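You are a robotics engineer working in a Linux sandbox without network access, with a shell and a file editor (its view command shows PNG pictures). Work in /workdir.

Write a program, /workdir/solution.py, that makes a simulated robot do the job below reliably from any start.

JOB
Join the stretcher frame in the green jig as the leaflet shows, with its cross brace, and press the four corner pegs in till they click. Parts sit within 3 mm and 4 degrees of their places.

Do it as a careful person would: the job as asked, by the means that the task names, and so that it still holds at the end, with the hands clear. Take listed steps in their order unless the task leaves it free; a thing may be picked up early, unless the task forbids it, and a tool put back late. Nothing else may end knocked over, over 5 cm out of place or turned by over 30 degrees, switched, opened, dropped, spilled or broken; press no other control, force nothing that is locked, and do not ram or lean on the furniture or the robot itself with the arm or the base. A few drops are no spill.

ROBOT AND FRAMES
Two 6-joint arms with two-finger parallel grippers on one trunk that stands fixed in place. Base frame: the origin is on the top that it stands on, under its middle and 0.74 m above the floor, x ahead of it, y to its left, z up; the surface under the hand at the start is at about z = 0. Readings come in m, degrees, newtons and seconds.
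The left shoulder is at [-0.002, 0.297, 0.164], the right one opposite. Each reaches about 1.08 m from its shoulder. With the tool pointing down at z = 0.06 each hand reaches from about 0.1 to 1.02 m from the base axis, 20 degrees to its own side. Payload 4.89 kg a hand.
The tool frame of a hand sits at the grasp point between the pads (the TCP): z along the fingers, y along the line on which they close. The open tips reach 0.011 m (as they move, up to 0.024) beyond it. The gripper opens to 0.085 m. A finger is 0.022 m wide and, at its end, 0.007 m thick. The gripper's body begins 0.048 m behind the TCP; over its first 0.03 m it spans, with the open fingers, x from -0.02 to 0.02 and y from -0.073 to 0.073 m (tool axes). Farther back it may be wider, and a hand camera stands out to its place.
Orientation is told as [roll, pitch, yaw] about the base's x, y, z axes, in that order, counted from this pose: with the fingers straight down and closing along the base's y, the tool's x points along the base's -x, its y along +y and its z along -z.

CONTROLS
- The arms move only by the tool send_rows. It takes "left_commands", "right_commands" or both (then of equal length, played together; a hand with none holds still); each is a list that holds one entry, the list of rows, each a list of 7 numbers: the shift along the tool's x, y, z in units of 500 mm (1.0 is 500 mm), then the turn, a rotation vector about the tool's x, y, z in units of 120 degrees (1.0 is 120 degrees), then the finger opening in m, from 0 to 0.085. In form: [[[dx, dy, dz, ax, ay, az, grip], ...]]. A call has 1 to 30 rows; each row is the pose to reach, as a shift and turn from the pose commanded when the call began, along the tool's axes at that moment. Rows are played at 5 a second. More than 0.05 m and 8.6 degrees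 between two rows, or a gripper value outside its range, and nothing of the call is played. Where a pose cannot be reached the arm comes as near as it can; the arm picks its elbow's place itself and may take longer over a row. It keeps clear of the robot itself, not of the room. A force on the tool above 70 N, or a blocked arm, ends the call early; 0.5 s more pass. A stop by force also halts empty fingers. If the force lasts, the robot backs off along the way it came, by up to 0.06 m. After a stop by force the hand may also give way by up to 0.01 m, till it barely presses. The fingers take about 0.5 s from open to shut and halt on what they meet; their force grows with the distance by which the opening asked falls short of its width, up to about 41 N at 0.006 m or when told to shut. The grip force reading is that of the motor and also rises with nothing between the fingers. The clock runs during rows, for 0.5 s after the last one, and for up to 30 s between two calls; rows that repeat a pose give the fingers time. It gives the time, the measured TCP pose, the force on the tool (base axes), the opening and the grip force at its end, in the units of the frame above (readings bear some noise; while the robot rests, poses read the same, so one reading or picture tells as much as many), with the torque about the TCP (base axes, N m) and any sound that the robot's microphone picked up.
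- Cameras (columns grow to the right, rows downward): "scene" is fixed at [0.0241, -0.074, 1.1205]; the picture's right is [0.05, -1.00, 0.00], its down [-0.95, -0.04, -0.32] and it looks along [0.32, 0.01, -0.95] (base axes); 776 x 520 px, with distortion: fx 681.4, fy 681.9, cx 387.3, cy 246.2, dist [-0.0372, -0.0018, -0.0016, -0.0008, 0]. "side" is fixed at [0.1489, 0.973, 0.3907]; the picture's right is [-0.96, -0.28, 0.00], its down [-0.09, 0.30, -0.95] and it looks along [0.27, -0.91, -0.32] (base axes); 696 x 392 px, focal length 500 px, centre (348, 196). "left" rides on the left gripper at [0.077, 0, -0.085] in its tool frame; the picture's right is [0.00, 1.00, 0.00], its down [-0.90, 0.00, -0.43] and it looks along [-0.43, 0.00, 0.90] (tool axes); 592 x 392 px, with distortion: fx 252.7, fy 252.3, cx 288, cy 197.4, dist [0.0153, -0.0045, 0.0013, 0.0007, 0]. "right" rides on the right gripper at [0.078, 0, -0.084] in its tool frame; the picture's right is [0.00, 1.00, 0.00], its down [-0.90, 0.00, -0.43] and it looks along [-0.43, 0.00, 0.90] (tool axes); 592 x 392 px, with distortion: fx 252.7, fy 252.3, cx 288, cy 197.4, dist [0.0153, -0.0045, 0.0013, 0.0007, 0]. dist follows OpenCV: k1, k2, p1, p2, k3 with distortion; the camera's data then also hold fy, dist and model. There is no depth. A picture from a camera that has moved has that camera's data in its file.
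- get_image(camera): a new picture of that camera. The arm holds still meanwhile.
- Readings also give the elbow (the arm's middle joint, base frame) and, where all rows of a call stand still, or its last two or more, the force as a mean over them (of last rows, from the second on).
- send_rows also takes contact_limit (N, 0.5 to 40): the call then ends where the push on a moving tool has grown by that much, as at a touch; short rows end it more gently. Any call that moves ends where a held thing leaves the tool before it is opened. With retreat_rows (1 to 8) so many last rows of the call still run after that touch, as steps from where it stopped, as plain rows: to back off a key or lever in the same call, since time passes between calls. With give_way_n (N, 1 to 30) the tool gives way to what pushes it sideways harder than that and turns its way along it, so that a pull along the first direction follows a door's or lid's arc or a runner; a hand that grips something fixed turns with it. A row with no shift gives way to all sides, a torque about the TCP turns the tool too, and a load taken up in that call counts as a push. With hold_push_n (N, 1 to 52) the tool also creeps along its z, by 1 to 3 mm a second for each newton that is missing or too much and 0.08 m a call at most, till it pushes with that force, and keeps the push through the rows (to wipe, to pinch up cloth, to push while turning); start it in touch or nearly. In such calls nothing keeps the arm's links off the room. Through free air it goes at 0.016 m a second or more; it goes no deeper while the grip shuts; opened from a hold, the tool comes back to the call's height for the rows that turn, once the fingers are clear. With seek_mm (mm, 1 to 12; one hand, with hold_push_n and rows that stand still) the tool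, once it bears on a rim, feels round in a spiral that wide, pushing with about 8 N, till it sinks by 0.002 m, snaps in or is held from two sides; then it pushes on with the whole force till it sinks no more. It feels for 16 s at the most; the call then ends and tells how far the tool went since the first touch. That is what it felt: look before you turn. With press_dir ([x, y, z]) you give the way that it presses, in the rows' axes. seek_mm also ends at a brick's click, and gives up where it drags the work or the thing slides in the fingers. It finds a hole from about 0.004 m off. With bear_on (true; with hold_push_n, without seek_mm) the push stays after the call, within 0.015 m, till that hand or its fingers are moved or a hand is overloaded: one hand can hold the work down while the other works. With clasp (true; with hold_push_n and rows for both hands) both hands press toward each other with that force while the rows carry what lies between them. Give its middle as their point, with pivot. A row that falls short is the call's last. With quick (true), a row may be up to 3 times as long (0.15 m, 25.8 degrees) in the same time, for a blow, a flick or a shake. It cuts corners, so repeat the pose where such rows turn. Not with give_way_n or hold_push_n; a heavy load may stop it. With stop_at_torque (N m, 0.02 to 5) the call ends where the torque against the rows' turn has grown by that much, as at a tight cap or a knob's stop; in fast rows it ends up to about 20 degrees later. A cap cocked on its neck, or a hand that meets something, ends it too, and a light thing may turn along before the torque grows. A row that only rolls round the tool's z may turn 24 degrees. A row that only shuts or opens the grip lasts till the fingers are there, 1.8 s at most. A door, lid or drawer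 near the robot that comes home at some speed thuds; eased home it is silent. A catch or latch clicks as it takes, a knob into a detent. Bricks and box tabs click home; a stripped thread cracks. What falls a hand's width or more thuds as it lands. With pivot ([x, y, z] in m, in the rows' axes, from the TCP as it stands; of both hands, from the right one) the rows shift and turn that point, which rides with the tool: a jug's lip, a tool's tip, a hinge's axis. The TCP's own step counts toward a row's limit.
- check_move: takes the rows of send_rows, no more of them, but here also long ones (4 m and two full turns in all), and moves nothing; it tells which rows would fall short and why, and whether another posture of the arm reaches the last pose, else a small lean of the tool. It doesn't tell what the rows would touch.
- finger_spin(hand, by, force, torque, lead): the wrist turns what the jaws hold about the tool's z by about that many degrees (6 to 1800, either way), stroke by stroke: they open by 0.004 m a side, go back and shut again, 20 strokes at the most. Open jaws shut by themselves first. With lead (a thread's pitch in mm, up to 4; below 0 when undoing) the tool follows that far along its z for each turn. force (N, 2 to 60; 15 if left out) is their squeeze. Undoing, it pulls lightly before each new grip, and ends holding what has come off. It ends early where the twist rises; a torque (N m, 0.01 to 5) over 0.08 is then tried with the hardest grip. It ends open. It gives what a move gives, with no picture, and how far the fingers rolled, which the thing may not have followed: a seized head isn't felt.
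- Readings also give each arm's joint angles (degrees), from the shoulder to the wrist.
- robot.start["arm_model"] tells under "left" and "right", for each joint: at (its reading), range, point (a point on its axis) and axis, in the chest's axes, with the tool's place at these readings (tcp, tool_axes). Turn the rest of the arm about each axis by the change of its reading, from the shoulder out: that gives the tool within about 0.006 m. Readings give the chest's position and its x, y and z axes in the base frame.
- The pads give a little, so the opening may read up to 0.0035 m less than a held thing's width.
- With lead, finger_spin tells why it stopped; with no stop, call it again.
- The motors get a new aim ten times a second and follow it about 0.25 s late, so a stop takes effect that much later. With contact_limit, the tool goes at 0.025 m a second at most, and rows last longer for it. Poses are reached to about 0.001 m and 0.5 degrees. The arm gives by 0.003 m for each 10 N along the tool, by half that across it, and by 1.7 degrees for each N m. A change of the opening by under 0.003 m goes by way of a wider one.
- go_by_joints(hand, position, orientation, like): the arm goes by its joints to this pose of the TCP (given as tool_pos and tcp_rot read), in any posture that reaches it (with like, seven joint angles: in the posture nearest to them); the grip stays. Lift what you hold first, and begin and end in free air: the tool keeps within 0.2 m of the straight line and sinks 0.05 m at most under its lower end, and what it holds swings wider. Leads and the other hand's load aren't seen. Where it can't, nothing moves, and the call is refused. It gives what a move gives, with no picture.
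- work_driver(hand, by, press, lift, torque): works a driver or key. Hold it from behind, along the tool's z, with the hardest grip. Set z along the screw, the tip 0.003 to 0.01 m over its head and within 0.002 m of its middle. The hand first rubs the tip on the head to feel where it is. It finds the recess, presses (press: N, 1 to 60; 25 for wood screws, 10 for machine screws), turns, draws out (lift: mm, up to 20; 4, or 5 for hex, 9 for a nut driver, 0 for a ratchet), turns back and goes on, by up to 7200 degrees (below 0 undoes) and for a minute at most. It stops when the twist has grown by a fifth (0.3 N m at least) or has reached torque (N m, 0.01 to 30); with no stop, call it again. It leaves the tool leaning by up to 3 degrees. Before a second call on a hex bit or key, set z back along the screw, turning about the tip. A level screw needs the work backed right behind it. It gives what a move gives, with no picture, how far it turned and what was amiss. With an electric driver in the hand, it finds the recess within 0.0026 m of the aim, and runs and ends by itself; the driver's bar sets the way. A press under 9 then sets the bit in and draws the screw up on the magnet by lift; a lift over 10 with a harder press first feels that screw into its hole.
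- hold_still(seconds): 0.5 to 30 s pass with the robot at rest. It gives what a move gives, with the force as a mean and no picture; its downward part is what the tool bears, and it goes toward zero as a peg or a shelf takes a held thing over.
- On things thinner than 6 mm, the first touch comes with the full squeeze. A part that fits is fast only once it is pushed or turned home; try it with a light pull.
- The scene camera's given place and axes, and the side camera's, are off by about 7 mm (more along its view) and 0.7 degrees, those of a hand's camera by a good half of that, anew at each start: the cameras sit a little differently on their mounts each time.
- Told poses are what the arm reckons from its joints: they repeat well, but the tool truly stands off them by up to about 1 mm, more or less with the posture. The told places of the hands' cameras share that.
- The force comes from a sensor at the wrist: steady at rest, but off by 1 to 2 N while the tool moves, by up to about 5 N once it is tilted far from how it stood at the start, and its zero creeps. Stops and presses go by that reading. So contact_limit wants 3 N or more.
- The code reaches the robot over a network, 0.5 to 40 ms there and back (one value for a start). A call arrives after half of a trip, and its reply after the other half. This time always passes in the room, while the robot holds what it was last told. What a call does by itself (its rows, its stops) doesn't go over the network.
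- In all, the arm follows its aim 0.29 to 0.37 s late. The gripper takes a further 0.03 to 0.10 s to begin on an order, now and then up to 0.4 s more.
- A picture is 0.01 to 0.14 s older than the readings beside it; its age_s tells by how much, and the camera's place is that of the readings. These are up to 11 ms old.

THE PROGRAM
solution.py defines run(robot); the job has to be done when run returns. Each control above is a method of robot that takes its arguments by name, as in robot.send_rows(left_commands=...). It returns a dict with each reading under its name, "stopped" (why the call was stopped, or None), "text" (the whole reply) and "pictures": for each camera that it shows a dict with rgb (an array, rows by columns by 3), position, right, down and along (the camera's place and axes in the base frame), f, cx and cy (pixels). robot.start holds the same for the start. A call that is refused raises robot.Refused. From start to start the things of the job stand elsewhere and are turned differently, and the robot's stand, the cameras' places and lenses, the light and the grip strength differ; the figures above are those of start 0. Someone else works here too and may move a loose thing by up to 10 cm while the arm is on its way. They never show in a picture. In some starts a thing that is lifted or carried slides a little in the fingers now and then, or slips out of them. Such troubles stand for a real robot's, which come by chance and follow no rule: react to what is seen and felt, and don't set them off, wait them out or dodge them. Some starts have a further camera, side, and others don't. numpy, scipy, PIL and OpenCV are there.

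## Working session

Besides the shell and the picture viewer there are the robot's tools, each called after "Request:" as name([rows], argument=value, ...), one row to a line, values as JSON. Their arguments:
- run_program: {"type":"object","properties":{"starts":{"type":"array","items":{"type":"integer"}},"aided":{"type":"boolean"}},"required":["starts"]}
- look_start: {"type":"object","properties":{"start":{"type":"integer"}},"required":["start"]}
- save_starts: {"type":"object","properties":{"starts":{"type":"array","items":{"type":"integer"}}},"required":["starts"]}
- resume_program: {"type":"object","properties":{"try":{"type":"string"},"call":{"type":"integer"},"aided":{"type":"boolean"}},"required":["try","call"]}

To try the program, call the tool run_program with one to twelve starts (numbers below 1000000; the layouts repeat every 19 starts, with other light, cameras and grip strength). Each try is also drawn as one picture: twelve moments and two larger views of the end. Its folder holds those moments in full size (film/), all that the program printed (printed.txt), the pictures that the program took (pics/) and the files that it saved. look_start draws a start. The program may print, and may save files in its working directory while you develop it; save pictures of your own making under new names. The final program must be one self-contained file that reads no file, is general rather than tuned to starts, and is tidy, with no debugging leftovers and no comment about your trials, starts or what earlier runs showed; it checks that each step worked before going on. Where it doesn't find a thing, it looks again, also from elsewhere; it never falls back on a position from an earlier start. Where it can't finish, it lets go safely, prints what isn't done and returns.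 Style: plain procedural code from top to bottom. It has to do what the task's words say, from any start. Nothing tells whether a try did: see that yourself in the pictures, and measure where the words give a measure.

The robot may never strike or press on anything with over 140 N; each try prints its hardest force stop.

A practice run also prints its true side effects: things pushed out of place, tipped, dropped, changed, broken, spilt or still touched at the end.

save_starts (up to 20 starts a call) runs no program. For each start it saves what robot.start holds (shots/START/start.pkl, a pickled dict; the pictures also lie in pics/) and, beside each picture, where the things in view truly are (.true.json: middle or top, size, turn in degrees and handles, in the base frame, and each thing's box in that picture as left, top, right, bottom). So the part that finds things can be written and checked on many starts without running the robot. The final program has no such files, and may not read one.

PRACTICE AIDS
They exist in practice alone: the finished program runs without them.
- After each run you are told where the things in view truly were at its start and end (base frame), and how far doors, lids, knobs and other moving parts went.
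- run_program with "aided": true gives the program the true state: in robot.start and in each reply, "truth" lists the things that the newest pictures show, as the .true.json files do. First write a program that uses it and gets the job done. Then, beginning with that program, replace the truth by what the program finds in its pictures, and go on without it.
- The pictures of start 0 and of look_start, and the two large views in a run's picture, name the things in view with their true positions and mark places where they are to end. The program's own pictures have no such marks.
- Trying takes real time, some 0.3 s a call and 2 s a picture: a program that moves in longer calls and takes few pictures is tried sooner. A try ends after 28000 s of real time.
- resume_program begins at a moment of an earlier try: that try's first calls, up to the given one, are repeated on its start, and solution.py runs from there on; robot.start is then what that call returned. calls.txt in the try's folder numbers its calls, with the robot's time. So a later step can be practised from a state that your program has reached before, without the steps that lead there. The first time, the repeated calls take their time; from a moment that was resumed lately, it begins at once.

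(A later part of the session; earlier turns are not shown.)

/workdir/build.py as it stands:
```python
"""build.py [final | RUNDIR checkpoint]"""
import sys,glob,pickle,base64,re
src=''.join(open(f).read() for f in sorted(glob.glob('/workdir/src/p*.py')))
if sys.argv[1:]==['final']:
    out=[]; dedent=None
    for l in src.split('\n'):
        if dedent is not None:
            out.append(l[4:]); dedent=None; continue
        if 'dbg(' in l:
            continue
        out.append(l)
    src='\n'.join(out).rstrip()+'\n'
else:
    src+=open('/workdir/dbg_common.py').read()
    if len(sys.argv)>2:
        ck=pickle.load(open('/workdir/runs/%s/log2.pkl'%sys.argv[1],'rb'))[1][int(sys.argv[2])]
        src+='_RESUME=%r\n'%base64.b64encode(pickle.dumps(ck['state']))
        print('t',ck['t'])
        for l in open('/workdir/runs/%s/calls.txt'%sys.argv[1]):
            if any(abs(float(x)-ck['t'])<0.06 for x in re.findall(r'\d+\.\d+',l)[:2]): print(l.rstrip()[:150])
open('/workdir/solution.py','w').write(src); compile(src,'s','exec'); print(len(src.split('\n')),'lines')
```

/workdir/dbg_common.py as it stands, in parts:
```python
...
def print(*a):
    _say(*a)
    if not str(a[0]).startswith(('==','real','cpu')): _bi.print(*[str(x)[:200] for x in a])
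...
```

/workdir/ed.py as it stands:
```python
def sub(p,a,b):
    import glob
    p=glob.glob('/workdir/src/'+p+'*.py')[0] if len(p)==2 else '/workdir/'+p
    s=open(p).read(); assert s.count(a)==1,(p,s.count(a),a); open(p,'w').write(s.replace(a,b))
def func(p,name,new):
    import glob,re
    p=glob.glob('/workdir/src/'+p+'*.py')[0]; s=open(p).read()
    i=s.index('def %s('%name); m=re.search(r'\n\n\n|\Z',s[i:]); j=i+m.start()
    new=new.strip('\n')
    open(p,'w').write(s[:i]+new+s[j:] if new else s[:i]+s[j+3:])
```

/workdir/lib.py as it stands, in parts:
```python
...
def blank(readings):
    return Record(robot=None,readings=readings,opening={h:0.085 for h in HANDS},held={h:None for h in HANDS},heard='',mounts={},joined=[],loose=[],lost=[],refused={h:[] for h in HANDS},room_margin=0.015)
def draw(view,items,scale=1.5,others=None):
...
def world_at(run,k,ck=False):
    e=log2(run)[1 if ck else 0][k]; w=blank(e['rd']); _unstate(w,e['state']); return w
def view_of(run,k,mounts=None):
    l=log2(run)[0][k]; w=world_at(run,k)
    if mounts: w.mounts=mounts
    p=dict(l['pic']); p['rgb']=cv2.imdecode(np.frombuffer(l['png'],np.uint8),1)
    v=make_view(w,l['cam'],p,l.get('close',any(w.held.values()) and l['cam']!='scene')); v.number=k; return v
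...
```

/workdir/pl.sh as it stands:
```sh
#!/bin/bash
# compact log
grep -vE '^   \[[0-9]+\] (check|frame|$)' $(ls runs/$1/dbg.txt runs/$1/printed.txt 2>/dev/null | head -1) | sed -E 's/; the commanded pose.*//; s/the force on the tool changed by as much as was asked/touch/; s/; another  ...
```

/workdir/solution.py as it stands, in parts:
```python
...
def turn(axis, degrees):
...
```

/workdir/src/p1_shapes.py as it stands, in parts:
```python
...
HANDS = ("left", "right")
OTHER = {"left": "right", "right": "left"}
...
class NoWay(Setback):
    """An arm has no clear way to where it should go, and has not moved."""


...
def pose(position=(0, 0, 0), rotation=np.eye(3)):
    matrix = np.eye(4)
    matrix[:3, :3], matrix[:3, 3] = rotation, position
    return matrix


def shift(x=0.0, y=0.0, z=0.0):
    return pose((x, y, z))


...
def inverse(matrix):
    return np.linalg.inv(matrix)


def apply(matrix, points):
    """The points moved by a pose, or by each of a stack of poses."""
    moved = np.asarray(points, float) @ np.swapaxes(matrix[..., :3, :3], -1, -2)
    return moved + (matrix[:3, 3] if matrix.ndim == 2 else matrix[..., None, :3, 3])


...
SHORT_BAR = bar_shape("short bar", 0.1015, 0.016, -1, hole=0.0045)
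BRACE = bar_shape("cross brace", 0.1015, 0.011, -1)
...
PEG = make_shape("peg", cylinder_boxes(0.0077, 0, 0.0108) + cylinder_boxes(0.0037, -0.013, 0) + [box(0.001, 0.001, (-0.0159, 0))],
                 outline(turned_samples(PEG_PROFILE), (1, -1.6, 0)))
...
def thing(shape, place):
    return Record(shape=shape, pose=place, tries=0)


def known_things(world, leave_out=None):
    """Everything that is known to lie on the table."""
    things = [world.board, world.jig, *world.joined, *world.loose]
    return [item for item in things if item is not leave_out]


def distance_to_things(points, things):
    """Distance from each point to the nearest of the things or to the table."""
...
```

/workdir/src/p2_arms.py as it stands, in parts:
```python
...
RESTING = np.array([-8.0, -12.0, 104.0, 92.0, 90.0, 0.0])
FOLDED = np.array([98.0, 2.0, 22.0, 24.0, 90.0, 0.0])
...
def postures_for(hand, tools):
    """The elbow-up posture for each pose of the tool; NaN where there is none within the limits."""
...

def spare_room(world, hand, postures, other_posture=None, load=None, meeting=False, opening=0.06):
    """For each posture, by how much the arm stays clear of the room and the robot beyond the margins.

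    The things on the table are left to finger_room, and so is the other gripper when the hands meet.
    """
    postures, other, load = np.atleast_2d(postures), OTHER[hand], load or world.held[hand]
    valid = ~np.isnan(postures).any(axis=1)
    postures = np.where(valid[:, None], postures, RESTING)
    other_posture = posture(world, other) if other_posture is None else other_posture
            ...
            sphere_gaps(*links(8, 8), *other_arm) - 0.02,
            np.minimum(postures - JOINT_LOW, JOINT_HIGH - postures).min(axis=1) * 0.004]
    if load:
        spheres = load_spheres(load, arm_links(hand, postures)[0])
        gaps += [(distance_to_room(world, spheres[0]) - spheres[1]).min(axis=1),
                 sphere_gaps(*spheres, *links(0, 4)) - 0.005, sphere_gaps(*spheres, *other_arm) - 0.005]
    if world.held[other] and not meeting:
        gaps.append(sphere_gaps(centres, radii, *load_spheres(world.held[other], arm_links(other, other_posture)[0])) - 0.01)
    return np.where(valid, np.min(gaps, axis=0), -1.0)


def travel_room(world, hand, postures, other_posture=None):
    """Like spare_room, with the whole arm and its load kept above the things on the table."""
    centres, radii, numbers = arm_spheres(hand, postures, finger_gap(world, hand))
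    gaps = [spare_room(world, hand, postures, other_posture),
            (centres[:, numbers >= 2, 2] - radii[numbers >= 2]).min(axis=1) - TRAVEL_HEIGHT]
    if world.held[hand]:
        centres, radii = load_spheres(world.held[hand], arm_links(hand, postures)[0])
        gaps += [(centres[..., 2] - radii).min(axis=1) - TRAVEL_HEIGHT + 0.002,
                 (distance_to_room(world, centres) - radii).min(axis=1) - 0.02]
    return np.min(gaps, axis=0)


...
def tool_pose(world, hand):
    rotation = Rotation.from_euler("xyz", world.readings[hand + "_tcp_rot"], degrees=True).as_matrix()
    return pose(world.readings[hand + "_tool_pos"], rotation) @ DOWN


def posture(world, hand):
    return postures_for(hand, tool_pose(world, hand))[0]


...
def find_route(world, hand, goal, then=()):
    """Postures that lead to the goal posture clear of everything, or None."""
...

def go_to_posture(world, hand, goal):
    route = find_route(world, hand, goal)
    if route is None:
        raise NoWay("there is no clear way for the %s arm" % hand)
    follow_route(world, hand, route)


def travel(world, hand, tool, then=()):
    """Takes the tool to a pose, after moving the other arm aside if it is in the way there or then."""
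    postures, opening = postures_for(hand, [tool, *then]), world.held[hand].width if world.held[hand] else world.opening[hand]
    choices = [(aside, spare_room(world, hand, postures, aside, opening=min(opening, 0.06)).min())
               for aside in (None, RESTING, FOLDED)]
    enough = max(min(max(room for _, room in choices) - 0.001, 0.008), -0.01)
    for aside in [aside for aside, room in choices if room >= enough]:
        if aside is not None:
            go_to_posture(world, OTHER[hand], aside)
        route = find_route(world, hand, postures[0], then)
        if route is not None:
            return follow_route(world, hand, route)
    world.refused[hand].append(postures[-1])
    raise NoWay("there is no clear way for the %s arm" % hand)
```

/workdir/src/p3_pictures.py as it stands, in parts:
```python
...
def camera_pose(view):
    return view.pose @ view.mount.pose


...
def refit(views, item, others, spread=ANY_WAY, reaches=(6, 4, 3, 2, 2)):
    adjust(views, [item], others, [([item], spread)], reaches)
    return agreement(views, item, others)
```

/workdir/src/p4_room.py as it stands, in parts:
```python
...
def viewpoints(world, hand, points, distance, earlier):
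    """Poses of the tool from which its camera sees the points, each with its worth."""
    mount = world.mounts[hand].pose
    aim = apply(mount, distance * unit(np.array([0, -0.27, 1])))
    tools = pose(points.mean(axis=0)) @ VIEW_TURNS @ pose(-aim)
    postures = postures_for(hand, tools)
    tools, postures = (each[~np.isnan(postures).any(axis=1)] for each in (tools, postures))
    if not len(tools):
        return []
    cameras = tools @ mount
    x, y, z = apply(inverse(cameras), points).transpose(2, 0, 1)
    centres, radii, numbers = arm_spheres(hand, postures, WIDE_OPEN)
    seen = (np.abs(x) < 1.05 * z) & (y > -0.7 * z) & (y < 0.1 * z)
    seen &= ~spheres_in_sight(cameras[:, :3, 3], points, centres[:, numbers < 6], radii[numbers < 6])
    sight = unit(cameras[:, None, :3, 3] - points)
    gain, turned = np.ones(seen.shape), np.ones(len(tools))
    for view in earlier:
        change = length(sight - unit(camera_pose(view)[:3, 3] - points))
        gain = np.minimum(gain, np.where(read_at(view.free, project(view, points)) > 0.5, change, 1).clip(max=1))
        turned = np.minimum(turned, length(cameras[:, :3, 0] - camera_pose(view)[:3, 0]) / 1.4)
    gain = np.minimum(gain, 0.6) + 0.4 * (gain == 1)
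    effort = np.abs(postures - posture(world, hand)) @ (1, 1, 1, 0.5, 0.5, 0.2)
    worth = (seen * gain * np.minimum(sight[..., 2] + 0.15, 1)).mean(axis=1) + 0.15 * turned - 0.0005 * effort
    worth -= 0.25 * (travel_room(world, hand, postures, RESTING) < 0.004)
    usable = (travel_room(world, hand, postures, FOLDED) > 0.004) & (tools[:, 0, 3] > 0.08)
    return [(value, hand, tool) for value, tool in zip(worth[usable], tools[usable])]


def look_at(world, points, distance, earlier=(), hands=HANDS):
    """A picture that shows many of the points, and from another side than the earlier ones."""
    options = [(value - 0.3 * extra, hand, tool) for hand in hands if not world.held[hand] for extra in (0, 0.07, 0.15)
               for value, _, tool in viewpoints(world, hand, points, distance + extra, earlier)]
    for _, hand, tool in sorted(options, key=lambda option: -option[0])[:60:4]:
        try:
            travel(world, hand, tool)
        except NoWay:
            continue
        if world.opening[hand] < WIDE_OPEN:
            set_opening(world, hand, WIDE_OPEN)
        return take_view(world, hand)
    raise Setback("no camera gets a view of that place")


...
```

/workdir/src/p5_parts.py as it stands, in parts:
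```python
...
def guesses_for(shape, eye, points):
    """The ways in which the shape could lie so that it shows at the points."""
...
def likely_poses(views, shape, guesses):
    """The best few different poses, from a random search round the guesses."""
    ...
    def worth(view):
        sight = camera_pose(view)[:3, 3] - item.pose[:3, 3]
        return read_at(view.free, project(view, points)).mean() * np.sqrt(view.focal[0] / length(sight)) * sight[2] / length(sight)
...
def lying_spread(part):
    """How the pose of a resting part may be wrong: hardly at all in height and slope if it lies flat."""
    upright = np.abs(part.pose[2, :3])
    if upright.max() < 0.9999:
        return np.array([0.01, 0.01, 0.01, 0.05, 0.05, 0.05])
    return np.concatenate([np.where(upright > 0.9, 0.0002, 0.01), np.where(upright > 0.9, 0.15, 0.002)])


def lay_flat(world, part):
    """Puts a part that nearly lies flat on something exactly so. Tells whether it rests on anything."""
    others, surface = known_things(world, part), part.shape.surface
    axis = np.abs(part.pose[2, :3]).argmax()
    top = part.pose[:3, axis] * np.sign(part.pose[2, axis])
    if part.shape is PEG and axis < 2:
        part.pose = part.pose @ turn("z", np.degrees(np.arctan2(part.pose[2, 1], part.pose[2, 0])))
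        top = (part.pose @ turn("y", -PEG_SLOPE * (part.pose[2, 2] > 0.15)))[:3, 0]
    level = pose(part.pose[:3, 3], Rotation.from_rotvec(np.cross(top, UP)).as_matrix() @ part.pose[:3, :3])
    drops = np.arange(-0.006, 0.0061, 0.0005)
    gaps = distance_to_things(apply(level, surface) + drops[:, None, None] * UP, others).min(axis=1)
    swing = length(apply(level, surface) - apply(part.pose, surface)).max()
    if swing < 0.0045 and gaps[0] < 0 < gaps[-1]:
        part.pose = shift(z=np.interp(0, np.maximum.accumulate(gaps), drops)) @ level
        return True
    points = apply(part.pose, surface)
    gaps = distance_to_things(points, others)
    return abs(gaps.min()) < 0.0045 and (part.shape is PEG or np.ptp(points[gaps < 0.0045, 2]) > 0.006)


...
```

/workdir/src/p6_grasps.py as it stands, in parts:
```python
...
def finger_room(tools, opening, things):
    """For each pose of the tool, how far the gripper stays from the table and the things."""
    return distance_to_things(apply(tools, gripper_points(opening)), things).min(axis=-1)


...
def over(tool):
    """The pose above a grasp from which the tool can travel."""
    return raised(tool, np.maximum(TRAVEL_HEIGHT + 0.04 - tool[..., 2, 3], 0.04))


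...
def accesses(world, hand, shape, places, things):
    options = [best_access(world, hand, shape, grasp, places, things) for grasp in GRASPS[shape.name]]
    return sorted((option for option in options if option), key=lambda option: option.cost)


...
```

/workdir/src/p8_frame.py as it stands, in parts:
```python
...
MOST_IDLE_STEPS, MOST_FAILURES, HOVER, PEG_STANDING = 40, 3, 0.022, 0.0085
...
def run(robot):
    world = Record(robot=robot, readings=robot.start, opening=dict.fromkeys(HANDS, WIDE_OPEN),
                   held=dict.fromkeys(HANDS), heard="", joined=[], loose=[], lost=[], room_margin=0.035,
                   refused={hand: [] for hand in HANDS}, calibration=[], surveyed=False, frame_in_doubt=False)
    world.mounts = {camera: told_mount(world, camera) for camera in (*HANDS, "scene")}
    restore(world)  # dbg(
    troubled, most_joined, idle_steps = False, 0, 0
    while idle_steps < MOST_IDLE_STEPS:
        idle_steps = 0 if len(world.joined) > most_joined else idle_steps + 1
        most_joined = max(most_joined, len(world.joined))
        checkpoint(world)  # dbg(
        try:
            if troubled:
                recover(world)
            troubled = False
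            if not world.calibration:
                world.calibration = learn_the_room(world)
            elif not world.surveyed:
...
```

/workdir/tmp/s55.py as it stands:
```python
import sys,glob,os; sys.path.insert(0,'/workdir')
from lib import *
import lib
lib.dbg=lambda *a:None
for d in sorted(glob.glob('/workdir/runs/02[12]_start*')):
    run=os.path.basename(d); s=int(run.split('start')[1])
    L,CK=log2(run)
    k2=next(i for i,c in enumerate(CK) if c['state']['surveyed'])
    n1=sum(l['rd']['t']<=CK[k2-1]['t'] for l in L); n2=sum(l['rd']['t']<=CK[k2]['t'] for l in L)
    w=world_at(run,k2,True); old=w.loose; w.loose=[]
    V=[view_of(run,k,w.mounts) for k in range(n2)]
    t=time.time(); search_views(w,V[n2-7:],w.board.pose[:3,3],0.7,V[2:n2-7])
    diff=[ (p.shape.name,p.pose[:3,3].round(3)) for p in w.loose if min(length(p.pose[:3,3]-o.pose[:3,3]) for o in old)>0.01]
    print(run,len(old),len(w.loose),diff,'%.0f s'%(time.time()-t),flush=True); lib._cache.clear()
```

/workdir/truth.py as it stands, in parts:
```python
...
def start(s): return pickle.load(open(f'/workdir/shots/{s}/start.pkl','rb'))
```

View /workdir/tmp/a.png

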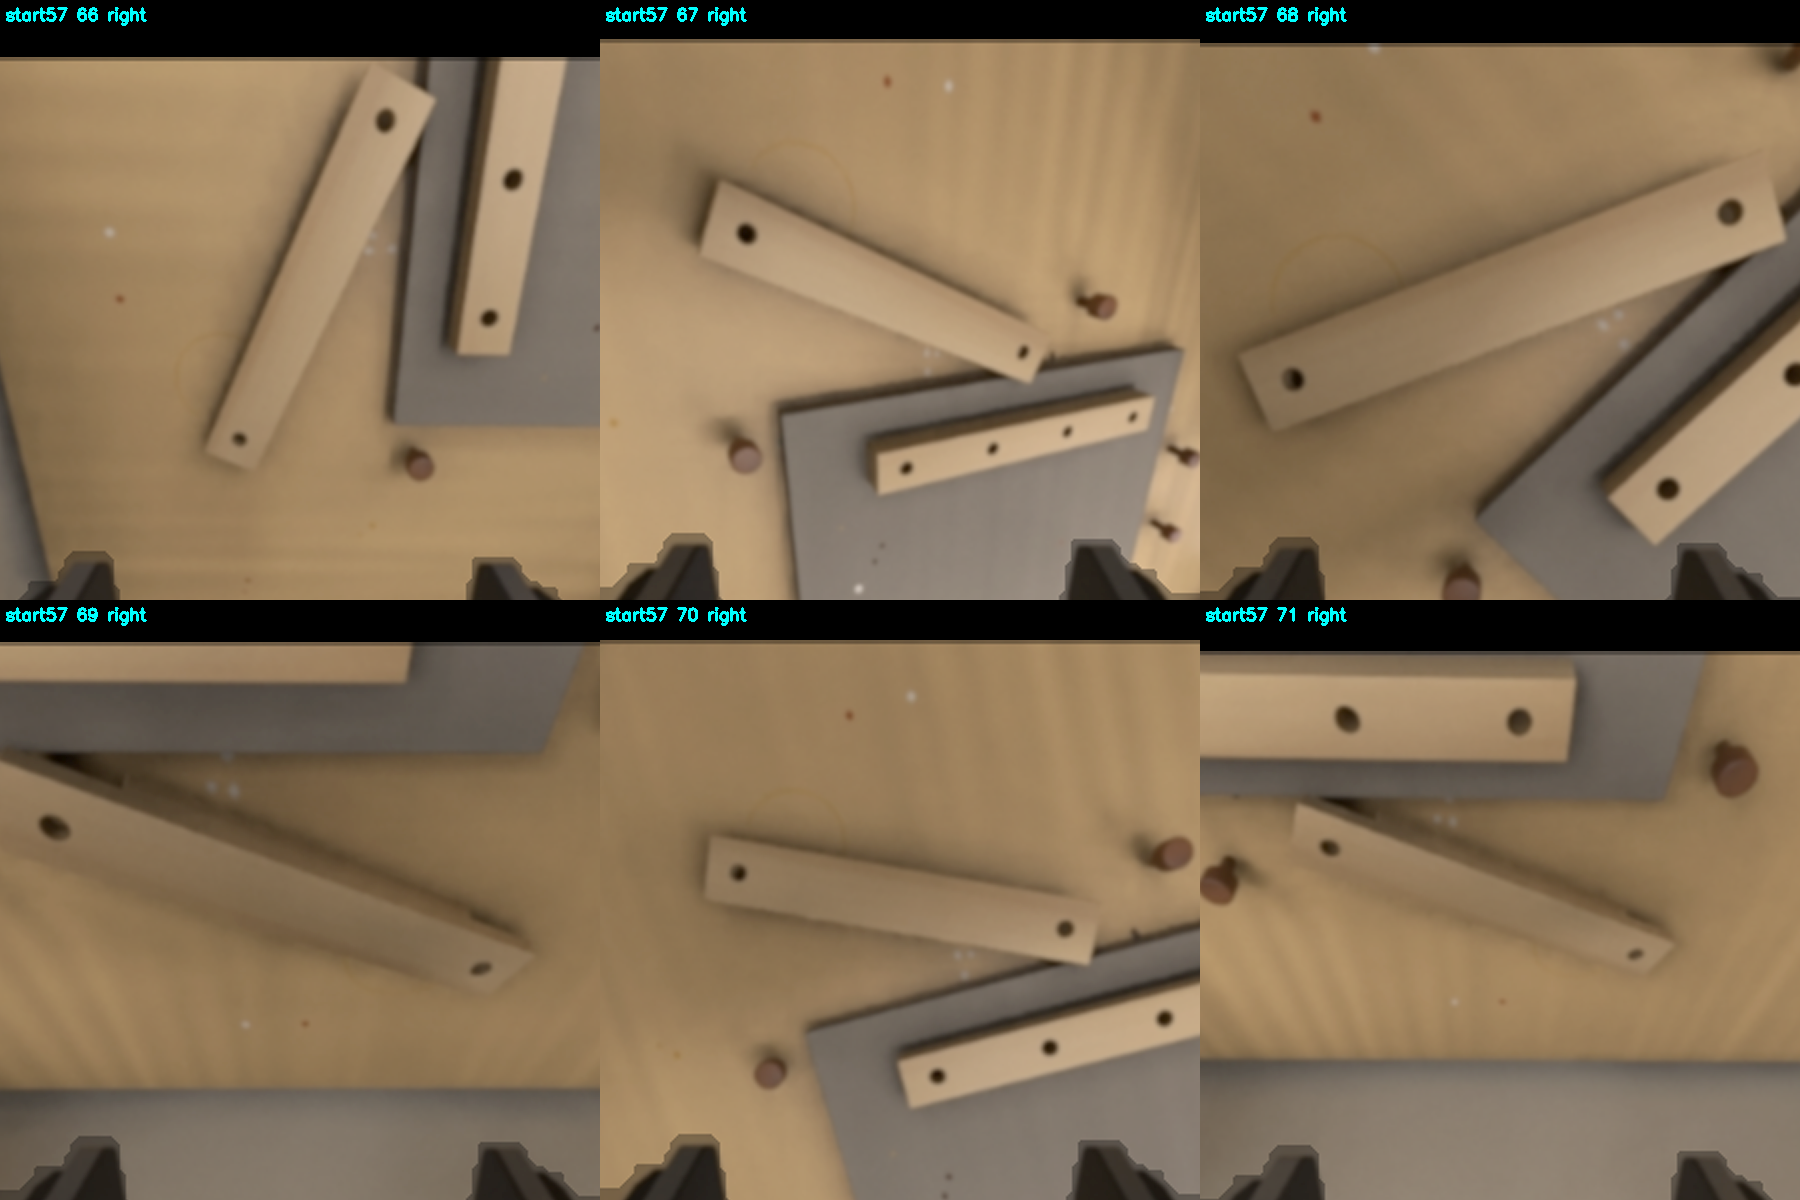

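```bash
cd /workdir; cat > tmp/s57b.py <<'E'
import sys; sys.path.insert(0,'/workdir')
from lib import *
r='029_start57'
for ck,ks in ((20,(68,69)),(22,(74,75)),(30,(96,97)),(40,(116,117))):
    w=world_at(r,ck,True); old=w.loose.pop(); V=[view_of(r,k) for k in ks]; others=known_things(w)
    ends=apply(old.pose,[(x,0,0.003) for x in old.shape.bounds[:,0]])
    print(ks)
    p=thing(SHORT_BAR,old.pose); print(' direct',refit(V,p,others),p.pose[:3,3],p.pose[2,:3])
    for place in likely_poses(V,SHORT_BAR,guesses_for(SHORT_BAR,camera_pose(V[-1])[:3,3],ends)):
        p=thing(SHORT_BAR,place); f=refit(V,p,others,reaches=(4,3,2)); print('  free',np.round(f,2),p.pose[:3,3],p.pose[2,:3],end=' ')
        print(lay_flat(w,p),p.pose[:3,3],p.pose[2,:3],np.round(refit(V,p,others,lying_spread(p),(3,2)),2))
E
python tmp/s57b.py
```

```text
(68, 69)
 direct (np.float64(0.7245607615872197), 147) [ 0.4433 -0.4065  0.011 ] [0.0325 0.0874 0.9956]
  free [  0.78 147.  ] [ 0.4435 -0.4061  0.0101] [0.0308 0.0254 0.9992] True [ 0.4435 -0.4061  0.014 ] [0. 0. 1.] [  0.52 147.  ]
  free [  0.51 167.  ] [ 0.4473 -0.4082  0.0102] [ 0.0319 -0.0579 -0.9978] True [ 0.4473 -0.4082  0.0102] [ 0.0319 -0.0579 -0.9978] [  0.5 167. ]
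  free [  0.41 137.  ] [ 0.4463 -0.4085  0.0115] [ 0.0316  0.7737 -0.6327] False [ 0.4463 -0.4085  0.0115] [ 0.0316  0.7737 -0.6327] [  0.41 137.  ]
(74, 75)
 direct (np.float64(0.7388798478328282), 154) [ 0.4437 -0.4059  0.0103] [ 0.0313 -0.0157  0.9994]
  free [  0.74 154.  ] [ 0.4437 -0.4059  0.0103] [ 0.0314 -0.0139  0.9994] True [ 0.4437 -0.4059  0.014 ] [ 0. -0.  1.] [  0.52 154.  ]
  free [  0.45 170.  ] [ 0.4415 -0.4047  0.011 ] [ 0.0708  0.0865 -0.9937] False [ 0.4415 -0.4047  0.011 ] [ 0.0708  0.0865 -0.9937] [  0.46 170.  ]
  free [  0.43 123.  ] [ 0.4324 -0.3954  0.0127] [0.019  0.9994 0.0298] False [ 0.4324 -0.3954  0.0127] [0.019  0.9994 0.0298] [  0.44 123.  ]
(96, 97)
 direct (np.float64(0.8239428217154899), 147) [ 0.4439 -0.4059  0.0099] [0.0322 0.0001 0.9995]
  free [  0.83 147.  ] [ 0.4439 -0.4059  0.0099] [0.0322 0.0001 0.9995] True [ 0.4439 -0.4059  0.014 ] [0. 0. 1.] [  0.51 147.  ]
  free [  0.44 166.  ] [ 0.4451 -0.4066  0.0108] [-0.0353  0.0143 -0.9993] True [ 0.4451 -0.4066  0.0108] [-0.0353  0.0143 -0.9993] [  0.44 166.  ]
  free [  0.37 184.  ] [ 0.4435 -0.4059  0.0186] [ 0.0112 -0.6815 -0.7318] True [ 0.4435 -0.4059  0.0186] [ 0.0112 -0.6815 -0.7318] [  0.37 182.  ]
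(116, 117)
 direct (np.float64(0.8042277121340916), 147) [ 0.4442 -0.4059  0.0094] [ 0.0333 -0.0016  0.9994]
  free [  0.8 147. ] [ 0.4441 -0.4059  0.0095] [ 0.0334 -0.0015  0.9994] True [ 0.4441 -0.4059  0.014 ] [ 0. -0.  1.] [  0.49 147.  ]
  free [  0.45 166.  ] [ 0.4453 -0.4064  0.01  ] [-0.0408  0.0386 -0.9984] True [ 0.4453 -0.4064  0.01  ] [-0.0408  0.0386 -0.9984] [  0.45 166.  ]
  free [  0.37 181.  ] [ 0.4435 -0.4058  0.0182] [ 0.0083 -0.6757 -0.7371] True [ 0.4435 -0.4058  0.0182] [ 0.0083 -0.6757 -0.7371] [  0.37 184.  ]
```

```bash
cd /workdir; ./pl.sh 029_start67 200 | awk '/ck 8 /{f=1} /ck 15 /{f=0} f'; echo; ./pl.sh 029_start58 330 | awk '/ck 2 /{f=1} /ck 5 /{f=0} f'; echo;  ./pl.sh 029_start57 200 | awk '/ck 8 /{f=1} /ck 11 /{f=0} f'
```

```text
== ck 8 t 266.7 cpu 16 pics 33 joined 2 loose 7 {}
 [277] pick cross brace [0.247 0.4634 0.023 ] [-0. -0. 1.] fit 0.96 left cost 15.4 0.036
 [286] hover 1.00 39 mm [-0.2 0.2 -0. ] deg [-0. -0. -0.]
== ck 9 t 296.4 cpu 18 pics 36 joined 2 loose 6 {'left': 'cross brace'}
 [296] held 36 [0.18 0.8 0.73 0.9 0.81] 39 mm [2.5 0.4 0.1] deg [ 0.4 -30.1 -0. ]
 [299] held 37 [0.27 0.87 0.91 0.91 0.9 ] 41 mm [ 2.2 0.4 -0.4] deg [ 0.4 -30. -0.1]
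 [301] put down at [0.359 0.2978 0.0852] [0.7011 0.0025 0.713 ]
== ck 10 t 310.9 cpu 20 pics 38 joined 2 loose 7 {}
 [327] not confirmed cross brace [0.3594 0.2974 0.0844] None 38
 [327] found cross brace [0.3808 0.2977 0.023 ] [ 0. -0. 1.] 0.97
== ck 11 t 327.1 cpu 21 pics 40 joined 2 loose 7 {}
 [327] searched for cross brace [0.3594 0.2974 0.0844] found
== ck 12 t 327.1 cpu 21 pics 40 joined 2 loose 7 {}
 [344] pick cross brace [0.3804 0.2964 0.023 ] [ 0. -0. 1.] fit 0.86 left cost 14.6 0.036
 [357] hover 0.99 42 mm [-0.1 1.4 -0. ] deg [-0. -0. -0.]
== ck 13 t 368.0 cpu 24 pics 43 joined 2 loose 6 {'left': 'cross brace'}
 [368] held 43 [0.97 0.74 0.88 0.89 0.8 ] 33 mm [-0.3 0.7 -0.6] deg [0.2 0.4 0.2]
 [368] place left [0. 0. 0.009] cost 0.1 0.036 [[ 35. 1. 136. 138. 90. 35.]]
 [370] held 44 [0.96 0.88 0.79 0.82 0.89] 35 mm [0.3 0.1 0.3] deg [0. 0.1 0.1]
 [373] held 45 [0.96 0.81 0.81 0.87 0.86] 35 mm [0. 0. 0.2] deg [-0. 0.3 -0. ]
 [373] correction mm [-0.2 2.1 -0. ] deg [ 0. -0.4 0.2]
 [383] lowered [-0.3 0.2 -0.1] [0.8, -0.9, 1.4] [0.14, 0.09, 0.02] stopped in row 10 None
 [395] lowered [ 0.4 -0. 7.6] [1.0, -0.4, 1.3] [0.05, 0.14, 0.01] stopped in row 10 None
== ck 14 t 396.4 cpu 24 pics 46 joined 3 loose 6 {}
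 [407] jig 46 [0.3091 0.0989 0.034 ] 90.0 [ 0.88 326. ]

== ck 2 t 93.0 cpu 9 pics 17 joined 0 loose 9 {}
 [102] ROBOT DISAGREES right 26 0 [[56.0, 25.0, 85.0, 116.0, 77.0, 117.0], [57.0, 26.0, 89.0, 127.0, 74.0, 60.0], [57.0, 27.0, 93.0, 138.0, 71.0, 1.0]] [-83. -4. 101. 60. 78. 160.] row 16: the arm would meet the other arm; short by 0.001 m and 3.0 degrees
 [109] pick long bar [0.2401 0.3112 0.023 ] [-0. 0. 1.] fit 0.94 right cost 3.4 0.046
 [113] pick long bar [0.2401 0.3112 0.023 ] [-0. 0. 1.] fit 0.94 right cost 3.4 0.046
 [117] pick long bar [0.2401 0.3112 0.023 ] [-0. 0. 1.] fit 0.94 right cost 3.4 0.046
 [120] pick long bar [0.2401 0.3112 0.023 ] [-0. 0. 1.] fit 0.94 right cost 3.4 0.046
 [124] pick long bar [0.2401 0.3112 0.023 ] [-0. 0. 1.] fit 0.94 right cost 3.4 0.046
 [128] pick long bar [0.2401 0.3112 0.023 ] [-0. 0. 1.] fit 0.94 right cost 3.4 0.046
Setback: no arm has a way to the long bar.
== ck 3 t 131.9 cpu 25 pics 19 joined 0 loose 9 {}
 [158] pick long bar [0.3087 0.3683 0.023 ] [0. 0. 1.] fit 0.91 left cost 3.2 0.038
 [167] hover 0.92 91 mm [-0.3 0.8 0. ] deg [-0. -0. -0.]
== ck 4 t 178.5 cpu 28 pics 22 joined 0 loose 8 {'left': 'long bar'}
 [178] held 22 [0.92 0.87 0.82 0.87 0.79] 74 mm [-0.1 0.5 0.1] deg [-0.1 -0.4 0. ]
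 [178] place left [0. 0.0856 0.009 ] cost 0.1 0.046 [[ 34. -12. 147. 135. 90. -55.]]
 [190] held 23 [0.93 0.88 0.8 0.82 0.83] 63 mm [ 0.3 -0.1 -0.4] deg [-0. 0.3 -0. ]
 [192] held 24 [0.93 0.88 0.81 0.84 0.82] 74 mm [ 0. 0. -0.] deg [ 0. 0. -0.]
 [192] correction mm [ 0.7 0.3 -0.3] deg [ 0.1 -0.1 0.1]
 [203] lowered [-0. 0.2 -0.1] [0.6, 0.0, 0.5] [0.0, 0.01, -0.02] stopped in row 9 ( None
 [217] lowered [0.3 0.1 8. ] [0.3, 0.0, 1.1] [-0.04, -0.01, 0.0] stopped in row 10 None

== ck 8 t 237.4 cpu 16 pics 33 joined 2 loose 7 {}
 [255] pick cross brace [0.4282 0.4786 0.011 ] [-0. -1. 0.] fit 0.93 left cost 0.4 0.032
 [266] hover 0.97 42 mm [-0.2 0. 0.1] deg [ 0. 0.1 -0. ]
== ck 9 t 277.4 cpu 19 pics 36 joined 2 loose 6 {'left': 'cross brace'}
 [277] held 36 [0.94 0.89 0.89 0.91 0.9 ] 31 mm [ 0.1 0.1 -0.6] deg [ 0.2 -0.4 0. ]
 [277] meet [0.2746 0.007 0.15 ] [[ 24. -8. 136. 138. 58. -141.]] [[ 16. -13. 150. 138. 31. 16.]]
 [292] held 37 [0.87 0.82 0.75 0.81 0.79] 33 mm [-0.3 -0.1 0.1] deg [0. 0.1 0. ]
 [292] taker sees [ 0.92 39. ] mm [ 1.5 -0. -0.1] deg [0.2 0.5 0.4]
 [296] taker sees [ 0.81 36. ] mm [-0.2 -0.2 -0.9] deg [0. 1.2 0.4]
 [300] forces [0.5, -0.8, -0.5] [0.8, -0.4, 0.7]
== ck 10 t 312.8 cpu 21 pics 40 joined 2 loose 6 {'right': 'cross brace'}
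 [313] held 40 [0.56 0.74 0.73 0.7 0.42] 21 mm [-0.6 -0.3 -6.1] deg [-0.1 -8.9 0.2]
 [315] held 41 [0.7 0.46 0.72 0.68 0.58] 28 mm [-2.2 -0.3 2.3] deg [-0.1 3.5 0.2]
 [318] held 42 [0.61 0.82 0.47 0.82 0.68] 28 mm [-0.6 -0.3 -6.1] deg [-0.1 -8.9 0.2]
 [320] put down at [0.3593 0.2476 0.0335] [0.1541 0. 0.9881]
```

```bash
cd /workdir; grep -h ' pick ' runs/029_start*/dbg.txt | awk '{print $(NF-1)}' | sort -n | tail -22 | tr '\n' ' '; echo; grep ' pick ' runs/029_start*/dbg.txt | awk '$(NF-1)>9' | cut -c1-170; cat > tmp/s67.py <<'E'
import sys; sys.path.insert(0,'/workdir')
from lib import *
r='029_start67'
for k in (34,41):
    w=world_at(r,k); old=w.lost[-1]; print(w.room_margin,w.far_wall,w.right_wall,w.leaflet.pose[:3,3],w.refused)
    w2=world_at(r,k+1); part=[p for p in w2.loose if p.shape is BRACE][0]
    things=known_things(w2,part)
    for hand in HANDS:
        for a in accesses(w2,hand,BRACE,[part.pose],things)[:4]: print(hand,round(a.cost,1),a.grasp.pose[:3,3],a.grasp.pose[:3,2].round(2),a.opening)
    print([ (p.shape.name,p.pose[:3,3].round(3)) for p in w2.loose])
E
python tmp/s67.py
```

```text
2.3 2.4 2.6 2.7 2.7 2.9 3.0 3.2 3.4 3.4 3.4 3.4 3.4 3.4 3.4 3.4 3.5 4.3 5.0 14.6 15.4 17.6 
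runs/029_start62/dbg.txt:   [659] pick peg [ 0.1396 -0.3113  0.0077] [-1. -0. -0.] fit 0.99 left cost 17.6 0.022
runs/029_start67/dbg.txt:   [277] pick cross brace [0.247  0.4634 0.023 ] [-0. -0.  1.] fit 0.96 left cost 15.4 0.036
runs/029_start67/dbg.txt:   [344] pick cross brace [0.3804 0.2964 0.023 ] [ 0. -0.  1.] fit 0.86 left cost 14.6 0.036
0.015000000000000003 0.6900000000000007 -0.5329999999999997 [0.4833 0.1035 0.0036] {'left': [], 'right': []}
left 15.4 [-0.0058  0.      0.0203] [-0.26  0.   -0.97] 0.036
left 15.7 [-0.0182  0.      0.0203] [ 0.26  0.   -0.97] 0.036
left 15.8 [-0.0362  0.      0.0203] [ 0.26  0.   -0.97] 0.036
left 16.1 [-0.0582  0.      0.0203] [ 0.26  0.   -0.97] 0.036
[('short bar', array([ 0.292, -0.136,  0.023])), ('short bar', array([ 0.273, -0.199,  0.023])), ('peg', array([ 0.429, -0.156,  0.03 ])), ('peg', array([ 0.24 , -0.341,  0.016])), ('peg', array([ 0.468, -0.216,  0.016])), ('peg', array([ 0.142, -0.056,  0.016])), ('cross brace', array([0.247, 0.463, 0.023]))]
0.015000000000000003 0.6900000000000007 -0.5329999999999997 [0.4833 0.1035 0.0036] {'left': [], 'right': []}
left 14.6 [-0.012   0.      0.0183] [ 0.  0. -1.] 0.036
left 14.8 [-0.03    0.      0.0183] [ 0.  0. -1.] 0.036
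left 15.0 [-0.052   0.      0.0183] [ 0.  0. -1.] 0.036
left 15.3 [-0.0058  0.      0.0203] [-0.26  0.   -0.97] 0.036
right 15.6 [-0.012   0.      0.0183] [ 0.  0. -1.] 0.036
right 15.8 [-0.03    0.      0.0183] [ 0.  0. -1.] 0.036
right 16.0 [-0.052   0.      0.0183] [ 0.  0. -1.] 0.036
right 16.3 [-0.0058  0.      0.0203] [-0.26  0.   -0.97] 0.036
[('short bar', array([ 0.292, -0.136,  0.023])), ('short bar', array([ 0.273, -0.199,  0.023])), ('peg', array([ 0.429, -0.156,  0.03 ])), ('peg', array([ 0.24 , -0.341,  0.016])), ('peg', array([ 0.468, -0.216,  0.016])), ('peg', array([ 0.142, -0.056,  0.016])), ('cross brace', array([0.38 , 0.296, 0.023]))]
```

```bash
cd /workdir; cat > tmp/s67.py <<'E'
import sys; sys.path.insert(0,'/workdir')
from lib import *
import lib
src=open('/workdir/src/p2_arms.py').read()
f=src[src.index('def spare_room'):src.index('def travel_room')].replace('def spare_room','def spare_room2').replace('    return np.where(valid','    print(np.round(gaps,4).T)\n    return np.where(valid')
exec(f,lib.__dict__)
r='029_start67'
for k in (41,):
    w2=world_at(r,k+1); part=[p for p in w2.loose if p.shape is BRACE][0]
    things=known_things(w2,part)
    a=accesses(w2,'left',BRACE,[part.pose],things)[0]
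    t=a.pose@a.grasp.pose
    P=postures_for('left',np.array([t,over(t)])); print(P, w2.held)
    for aside in (RESTING,FOLDED): lib.spare_room2(w2,'left',P,aside,thing(BRACE,inverse(a.grasp.pose)),opening=0.036)
    print(a.cost,a.grasp.cost, finger_room(np.array([t]),0.036,things))
E
python tmp/s67.py
```

```text
[[ -1.9615  -6.0105 146.6729 140.6625  90.      -2.1995]
 [ -1.9615 -16.3013 140.7452 124.4438  90.      -2.1995]] {'left': None, 'right': None}
[[0.0912 0.0613 0.084  0.1007 0.3794 0.5034 0.0373 0.0011 0.1554 0.5404]
 [0.1185 0.0818 0.1167 0.1007 0.3782 0.5016 0.061  0.0346 0.15   0.5289]]
[[0.0912 0.0613 0.084  0.1007 0.3499 0.6215 0.0373 0.0011 0.1554 0.649 ]
 [0.1185 0.0818 0.1167 0.1007 0.3414 0.6214 0.061  0.0346 0.15   0.6491]]
14.581268210782795 0.12 [0.0046]
```

```bash
cd /workdir; cat > tmp/s58.py <<'E'
import sys; sys.path.insert(0,'/workdir')
from lib import *
import lib
lib.robot_agrees=lambda *a:True
r='029_start58'
w=world_at(r,3,True)
print({h:posture(w,h).round() for h in HANDS},{h:tool_pose(w,h)[:3,3] for h in HANDS},w.refused)
for h in HANDS:
    for g in (RESTING,FOLDED):
        t=time.time(); route=find_route(w,h,g); print(h,g,None if route is None else len(route),travel_room(w,h,np.array([posture(w,h),g])),round(time.time()-t,1))
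E
python tmp/s58.py
```

```text
{'left': array([-83.,  -4., 101.,  60.,  78., 160.]), 'right': array([ 57.,  28.,  97., 146.,  68., -43.])} {'left': array([0.2799, 0.6937, 0.2951]), 'right': array([0.2488, 0.2864, 0.1443])} {'left': [], 'right': []}
left [ -8. -12. 104.  92.  90.   0.] None [0.014  0.0151] 0.4
left [98.  2. 22. 24. 90.  0.] None [0.014 0.04 ] 0.8
right [ -8. -12. 104.  92.  90.   0.] 28 [0.029  0.0009] 0.0
right [98.  2. 22. 24. 90.  0.] 52 [0.029  0.0268] 0.3
```

```bash
cd /workdir; cp -r src src_bak29; cat > tmp/e2.py <<'E'
import sys; sys.path.insert(0,'/workdir')
from ed import *
sub('p5','''        part.pose = shift(z=np.interp(0, np.maximum.accumulate(gaps), drops)) @ level
        return True
''','''        level = shift(z=np.interp(0, np.maximum.accumulate(gaps), drops)) @ level
        borne = surface[distance_to_things(apply(level, surface), others) < 0.002]
        if part.shape is PEG or np.sum(borne.min(axis=0) * borne.max(axis=0) < 0) >= 2:
            part.pose = level
            return True
''')
sub('p5','''"""Puts a part that nearly lies flat on something exactly so. Tells whether it rests on anything."""''',
 '''"""Levels a part that nearly lies flat and is borne all round its middle. Tells whether it rests on anything."""''')
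sub('p2','''def travel(world, hand, tool, then=()):''','''def step_aside(world, hand, aside):
    """Takes the arm to a posture out of the way. If the other one hems it in, that goes to rest first."""
    try:
        go_to_posture(world, hand, aside)
    except NoWay:
        go_to_posture(world, OTHER[hand], RESTING)
        go_to_posture(world, hand, aside)


def travel(world, hand, tool, then=()):''')
sub('p2','''            go_to_posture(world, OTHER[hand], aside)
''','''            step_aside(world, OTHER[hand], aside)
''')
sub('p2','''"""An arm has no clear way to where it should go, and has not moved."""''' if False else '''def go_to_posture''','''def go_to_posture''')
sub('p1','''"""An arm has no clear way to where it should go, and has not moved."""''','''"""An arm has no clear way to where it should go."""''')
sub('p8','''        if world.held[hand]:
            go_to_posture(world, hand, RESTING)
    views, frame''','''        if world.held[hand]:
            step_aside(world, hand, RESTING)
    views, frame''')
sub('p4','''    """A picture that shows many of the points, and from another side than the earlier ones."""
    options = [(value - 0.3 * extra, hand, tool) for hand in hands if not world.held[hand] for extra in (0, 0.07, 0.15)
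               for value, _, tool in viewpoints(world, hand, points, distance + extra, earlier)]
''','''    """A picture that shows many of the points, and from another side than the earlier ones.

    The longer the work has made no progress, the more freely the viewpoint is chosen.
    """
    generator, freedom = np.random.default_rng(world.idle_steps), 0.01 * np.clip(world.idle_steps - 6, 0, 6)
    options = [(value - 0.3 * extra + freedom * generator.normal(), hand, tool)
               for hand in hands if not world.held[hand] for extra in (0, 0.07, 0.15)
               for value, tool in viewpoints(world, hand, points, distance + extra, earlier)]
''')
sub('p4','''    return [(value, hand, tool) for value, tool in zip(worth[usable], tools[usable])]''','''    return zip(worth[usable], tools[usable])''')
sub('p8','''calibration=[], surveyed=False, frame_in_doubt=False)''','''calibration=[], surveyed=False, frame_in_doubt=False, idle_steps=0)''')
sub('p8','''    troubled, most_joined, idle_steps = False, 0, 0
    while idle_steps < MOST_IDLE_STEPS:
        idle_steps = 0 if len(world.joined) > most_joined else idle_steps + 1
''','''    troubled, most_joined = False, 0
    while world.idle_steps < MOST_IDLE_STEPS:
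        world.idle_steps = 0 if len(world.joined) > most_joined else world.idle_steps + 1
''')
sub('lib.py','room_margin=0.015)','room_margin=0.015,idle_steps=0)')
E
python tmp/e2.py; python tmp/s57b.py; python tmp/s55.py
```

```text
(68, 69)
 direct (np.float64(0.7245607615872197), 147) [ 0.4433 -0.4065  0.011 ] [0.0325 0.0874 0.9956]
  free [  0.78 147.  ] [ 0.4435 -0.4061  0.0101] [0.0308 0.0254 0.9992] True [ 0.4435 -0.4061  0.0101] [0.0308 0.0254 0.9992] [  0.78 147.  ]
  free [  0.51 167.  ] [ 0.4473 -0.4082  0.0102] [ 0.0319 -0.0579 -0.9978] True [ 0.4473 -0.4082  0.0102] [ 0.0319 -0.0579 -0.9978] [  0.5 167. ]
  free [  0.41 137.  ] [ 0.4463 -0.4085  0.0115] [ 0.0316  0.7737 -0.6327] False [ 0.4463 -0.4085  0.0115] [ 0.0316  0.7737 -0.6327] [  0.41 137.  ]
(74, 75)
 direct (np.float64(0.7388798478328282), 154) [ 0.4437 -0.4059  0.0103] [ 0.0313 -0.0157  0.9994]
  free [  0.74 154.  ] [ 0.4437 -0.4059  0.0103] [ 0.0314 -0.0139  0.9994] True [ 0.4437 -0.4059  0.0103] [ 0.0314 -0.0139  0.9994] [  0.74 154.  ]
  free [  0.45 170.  ] [ 0.4415 -0.4047  0.011 ] [ 0.0708  0.0865 -0.9937] False [ 0.4415 -0.4047  0.011 ] [ 0.0708  0.0865 -0.9937] [  0.46 170.  ]
  free [  0.43 123.  ] [ 0.4324 -0.3954  0.0127] [0.019  0.9994 0.0298] False [ 0.4324 -0.3954  0.0127] [0.019  0.9994 0.0298] [  0.44 123.  ]
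(96, 97)
 direct (np.float64(0.8239428217154899), 147) [ 0.4439 -0.4059  0.0099] [0.0322 0.0001 0.9995]
  free [  0.83 147.  ] [ 0.4439 -0.4059  0.0099] [0.0322 0.0001 0.9995] True [ 0.4439 -0.4059  0.0099] [0.0322 0.0001 0.9995] [  0.83 147.  ]
  free [  0.44 166.  ] [ 0.4451 -0.4066  0.0108] [-0.0353  0.0143 -0.9993] True [ 0.4451 -0.4066  0.0108] [-0.0353  0.0143 -0.9993] [  0.44 166.  ]
  free [  0.37 184.  ] [ 0.4435 -0.4059  0.0186] [ 0.0112 -0.6815 -0.7318] True [ 0.4435 -0.4059  0.0186] [ 0.0112 -0.6815 -0.7318] [  0.37 182.  ]
(116, 117)
 direct (np.float64(0.8042277121340916), 147) [ 0.4442 -0.4059  0.0094] [ 0.0333 -0.0016  0.9994]
  free [  0.8 147. ] [ 0.4441 -0.4059  0.0095] [ 0.0334 -0.0015  0.9994] True [ 0.4441 -0.4059  0.0095] [ 0.0334 -0.0015  0.9994] [  0.8 147. ]
  free [  0.45 166.  ] [ 0.4453 -0.4064  0.01  ] [-0.0408  0.0386 -0.9984] True [ 0.4453 -0.4064  0.01  ] [-0.0408  0.0386 -0.9984] [  0.45 166.  ]
  free [  0.37 181.  ] [ 0.4435 -0.4058  0.0182] [ 0.0083 -0.6757 -0.7371] True [ 0.4435 -0.4058  0.0182] [ 0.0083 -0.6757 -0.7371] [  0.37 184.  ]
021_start10 9 9 [] 7 s
021_start14 9 9 [('long bar', array([0.342, 0.3  , 0.023]))] 14 s
021_start19 9 9 [] 6 s
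021_start22 8 9 [('long bar', array([0.35 , 0.524, 0.009]))] 8 s
021_start24 9 9 [] 8 s
021_start30 8 8 [] 15 s
021_start31 9 9 [] 7 s
021_start32 9 9 [] 7 s
021_start34 8 8 [] 14 s
021_start4 9 9 [] 6 s
021_start6 9 9 [] 7 s
021_start7 9 9 [] 8 s
022_start14 9 9 [('long bar', array([0.342, 0.3  , 0.023]))] 16 s
022_start25 9 9 [] 7 s
022_start33 9 9 [] 7 s
022_start40 9 9 [] 6 s
022_start43 9 9 [] 6 s
022_start47 9 9 [] 8 s
022_start50 9 9 [] 7 s
022_start54 9 9 [] 7 s
022_start56 9 9 [] 8 s
022_start6 9 9 [] 8 s
```

```bash
cd /workdir; cat > tmp/e3.py <<'E'
import sys; sys.path.insert(0,'/workdir')
from ed import *
sub('p5','''            part.pose = level
            return True
''','''            part.pose = level
        return True
''')
E
python tmp/e3.py; python tmp/s57b.py | head -8; python build.py 029_start57 20
```

```text
(68, 69)
 direct (np.float64(0.7245607615872197), 147) [ 0.4433 -0.4065  0.011 ] [0.0325 0.0874 0.9956]
  free [  0.78 147.  ] [ 0.4435 -0.4061  0.0101] [0.0308 0.0254 0.9992] True [ 0.4435 -0.4061  0.0101] [0.0308 0.0254 0.9992] [  0.78 147.  ]
  free [  0.51 167.  ] [ 0.4473 -0.4082  0.0102] [ 0.0319 -0.0579 -0.9978] True [ 0.4473 -0.4082  0.0102] [ 0.0319 -0.0579 -0.9978] [  0.5 167. ]
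  free [  0.41 137.  ] [ 0.4463 -0.4085  0.0115] [ 0.0316  0.7737 -0.6327] False [ 0.4463 -0.4085  0.0115] [ 0.0316  0.7737 -0.6327] [  0.41 137.  ]
(74, 75)
 direct (np.float64(0.7388798478328282), 154) [ 0.4437 -0.4059  0.0103] [ 0.0313 -0.0157  0.9994]
  free [  0.74 154.  ] [ 0.4437 -0.4059  0.0103] [ 0.0314 -0.0139  0.9994] True [ 0.4437 -0.4059  0.0103] [ 0.0314 -0.0139  0.9994] [  0.74 154.  ]
t 537.6
346 537.6 s send_rows
347 537.6 s get_image
2106 lines
```

Request:
resume_program(try="029_start57", call=347)

```text
start 57: the program ran to its end; ended at 969 s after 274 calls; force stops 0; side effects: none; picture: runs/030_start57/film.png
truly, at the start (base frame, m): stretcher jig middle [0.359, 0.048, 0.028], turned -90.0 degrees; long stretcher bar middle [0.359, 0.25, 0.023], turned 0.0 degrees; short stretcher bar middle [0.337, -0.227, 0.023], turned -158.0 degrees; long stretcher bar middle [0.292, 0.309, 0.023], turned 178.0 degrees; short stretcher bar middle [0.451, -0.409, 0.009], turned 165.0 degrees; cross brace middle [0.428, 0.478, 0.011], turned -6.0 degrees; corner peg middle [0.536, -0.336, 0.014], turned -52.0 degrees; corner peg middle [0.174, -0.255, 0.014], turned -154.0 degrees; corner peg middle [0.171, -0.176, 0.014], turned -147.0 degrees; corner peg middle [0.306, -0.393, 0.014], turned -133.0 degrees; stretcher work board middle [0.359, 0.048, 0.016], turned -90.0 degrees; stretcher leaflet middle [0.632, 0.051, 0.133], turned -91.0 degrees
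truly, at the end (base frame, m): stretcher jig middle [0.359, 0.048, 0.028], turned -90.0 degrees; long stretcher bar middle [0.273, 0.047, 0.043], turned -90.0 degrees; short stretcher bar middle [0.358, -0.063, 0.043], turned -180.0 degrees; long stretcher bar middle [0.444, 0.048, 0.043], turned 90.0 degrees; short stretcher bar middle [0.359, 0.159, 0.043], turned -180.0 degrees; cross brace middle [0.359, 0.048, 0.043], turned -180.0 degrees; corner peg middle [0.444, -0.063, 0.05], turned -11.0 degrees; corner peg middle [0.273, 0.158, 0.05], turned -120.0 degrees; corner peg middle [0.444, 0.159, 0.05], turned -95.0 degrees; corner peg middle [0.273, -0.064, 0.05], turned -115.0 degrees; stretcher leaflet middle [0.632, 0.051, 0.133], turned -91.0 degrees
The frame is joined, and its four pegs are pressed home.
```

```bash
cd /workdir; ./pl.sh 029_start63 120 | grep -E '^== ck' | sed -n '12,24p'; cat > tmp/fake.py <<'E'
import sys,re,base64,pickle; sys.path.insert(0,'/workdir')
from lib import *
s=open('/workdir/solution.py').read()
m=list(re.finditer(r"_RESUME=(b'.*')\n",s))[-1]
st=pickle.loads(base64.b64decode(eval(m.group(1))))
dx,dy,a=map(float,sys.argv[1:4])
J=st['jig']['pose']; M=shift(dx,dy)@J@turn('z',a)@inverse(J)
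for d in [st['jig']]+st['joined']: d['pose']=M@d['pose']
open('/workdir/solution.py','w').write(s[:m.start()]+'_RESUME=%r\n_MAXSTALL=14\n'%base64.b64encode(pickle.dumps(st)))
E
```

```text
== ck 11 t 322.0 cpu 21 pics 41 joined 3 loose 6 {}
== ck 12 t 357.4 cpu 24 pics 44 joined 3 loose 5 {'left': 'short bar'}
== ck 13 t 386.9 cpu 24 pics 47 joined 4 loose 5 {}
== ck 14 t 398.1 cpu 25 pics 49 joined 4 loose 5 {}
== ck 15 t 427.8 cpu 28 pics 52 joined 4 loose 4 {'right': 'short bar'}
== ck 16 t 466.8 cpu 28 pics 55 joined 5 loose 4 {}
== ck 17 t 480.9 cpu 29 pics 57 joined 5 loose 4 {}
== ck 18 t 525.3 cpu 34 pics 60 joined 5 loose 3 {'right': 'peg'}
== ck 19 t 556.8 cpu 35 pics 63 joined 6 loose 3 {}
== ck 20 t 566.5 cpu 36 pics 65 joined 6 loose 3 {}
== ck 21 t 599.5 cpu 42 pics 68 joined 6 loose 2 {'left': 'peg'}
== ck 22 t 631.0 cpu 43 pics 71 joined 7 loose 2 {}
== ck 23 t 642.2 cpu 44 pics 73 joined 7 loose 2 {}
```

```bash
cd /workdir; python build.py 029_start63 15 && python tmp/fake.py -0.05 0.07 18
```

```text
t 427.8
276 427.8 s send_rows
277 427.8 s get_image
2106 lines
```

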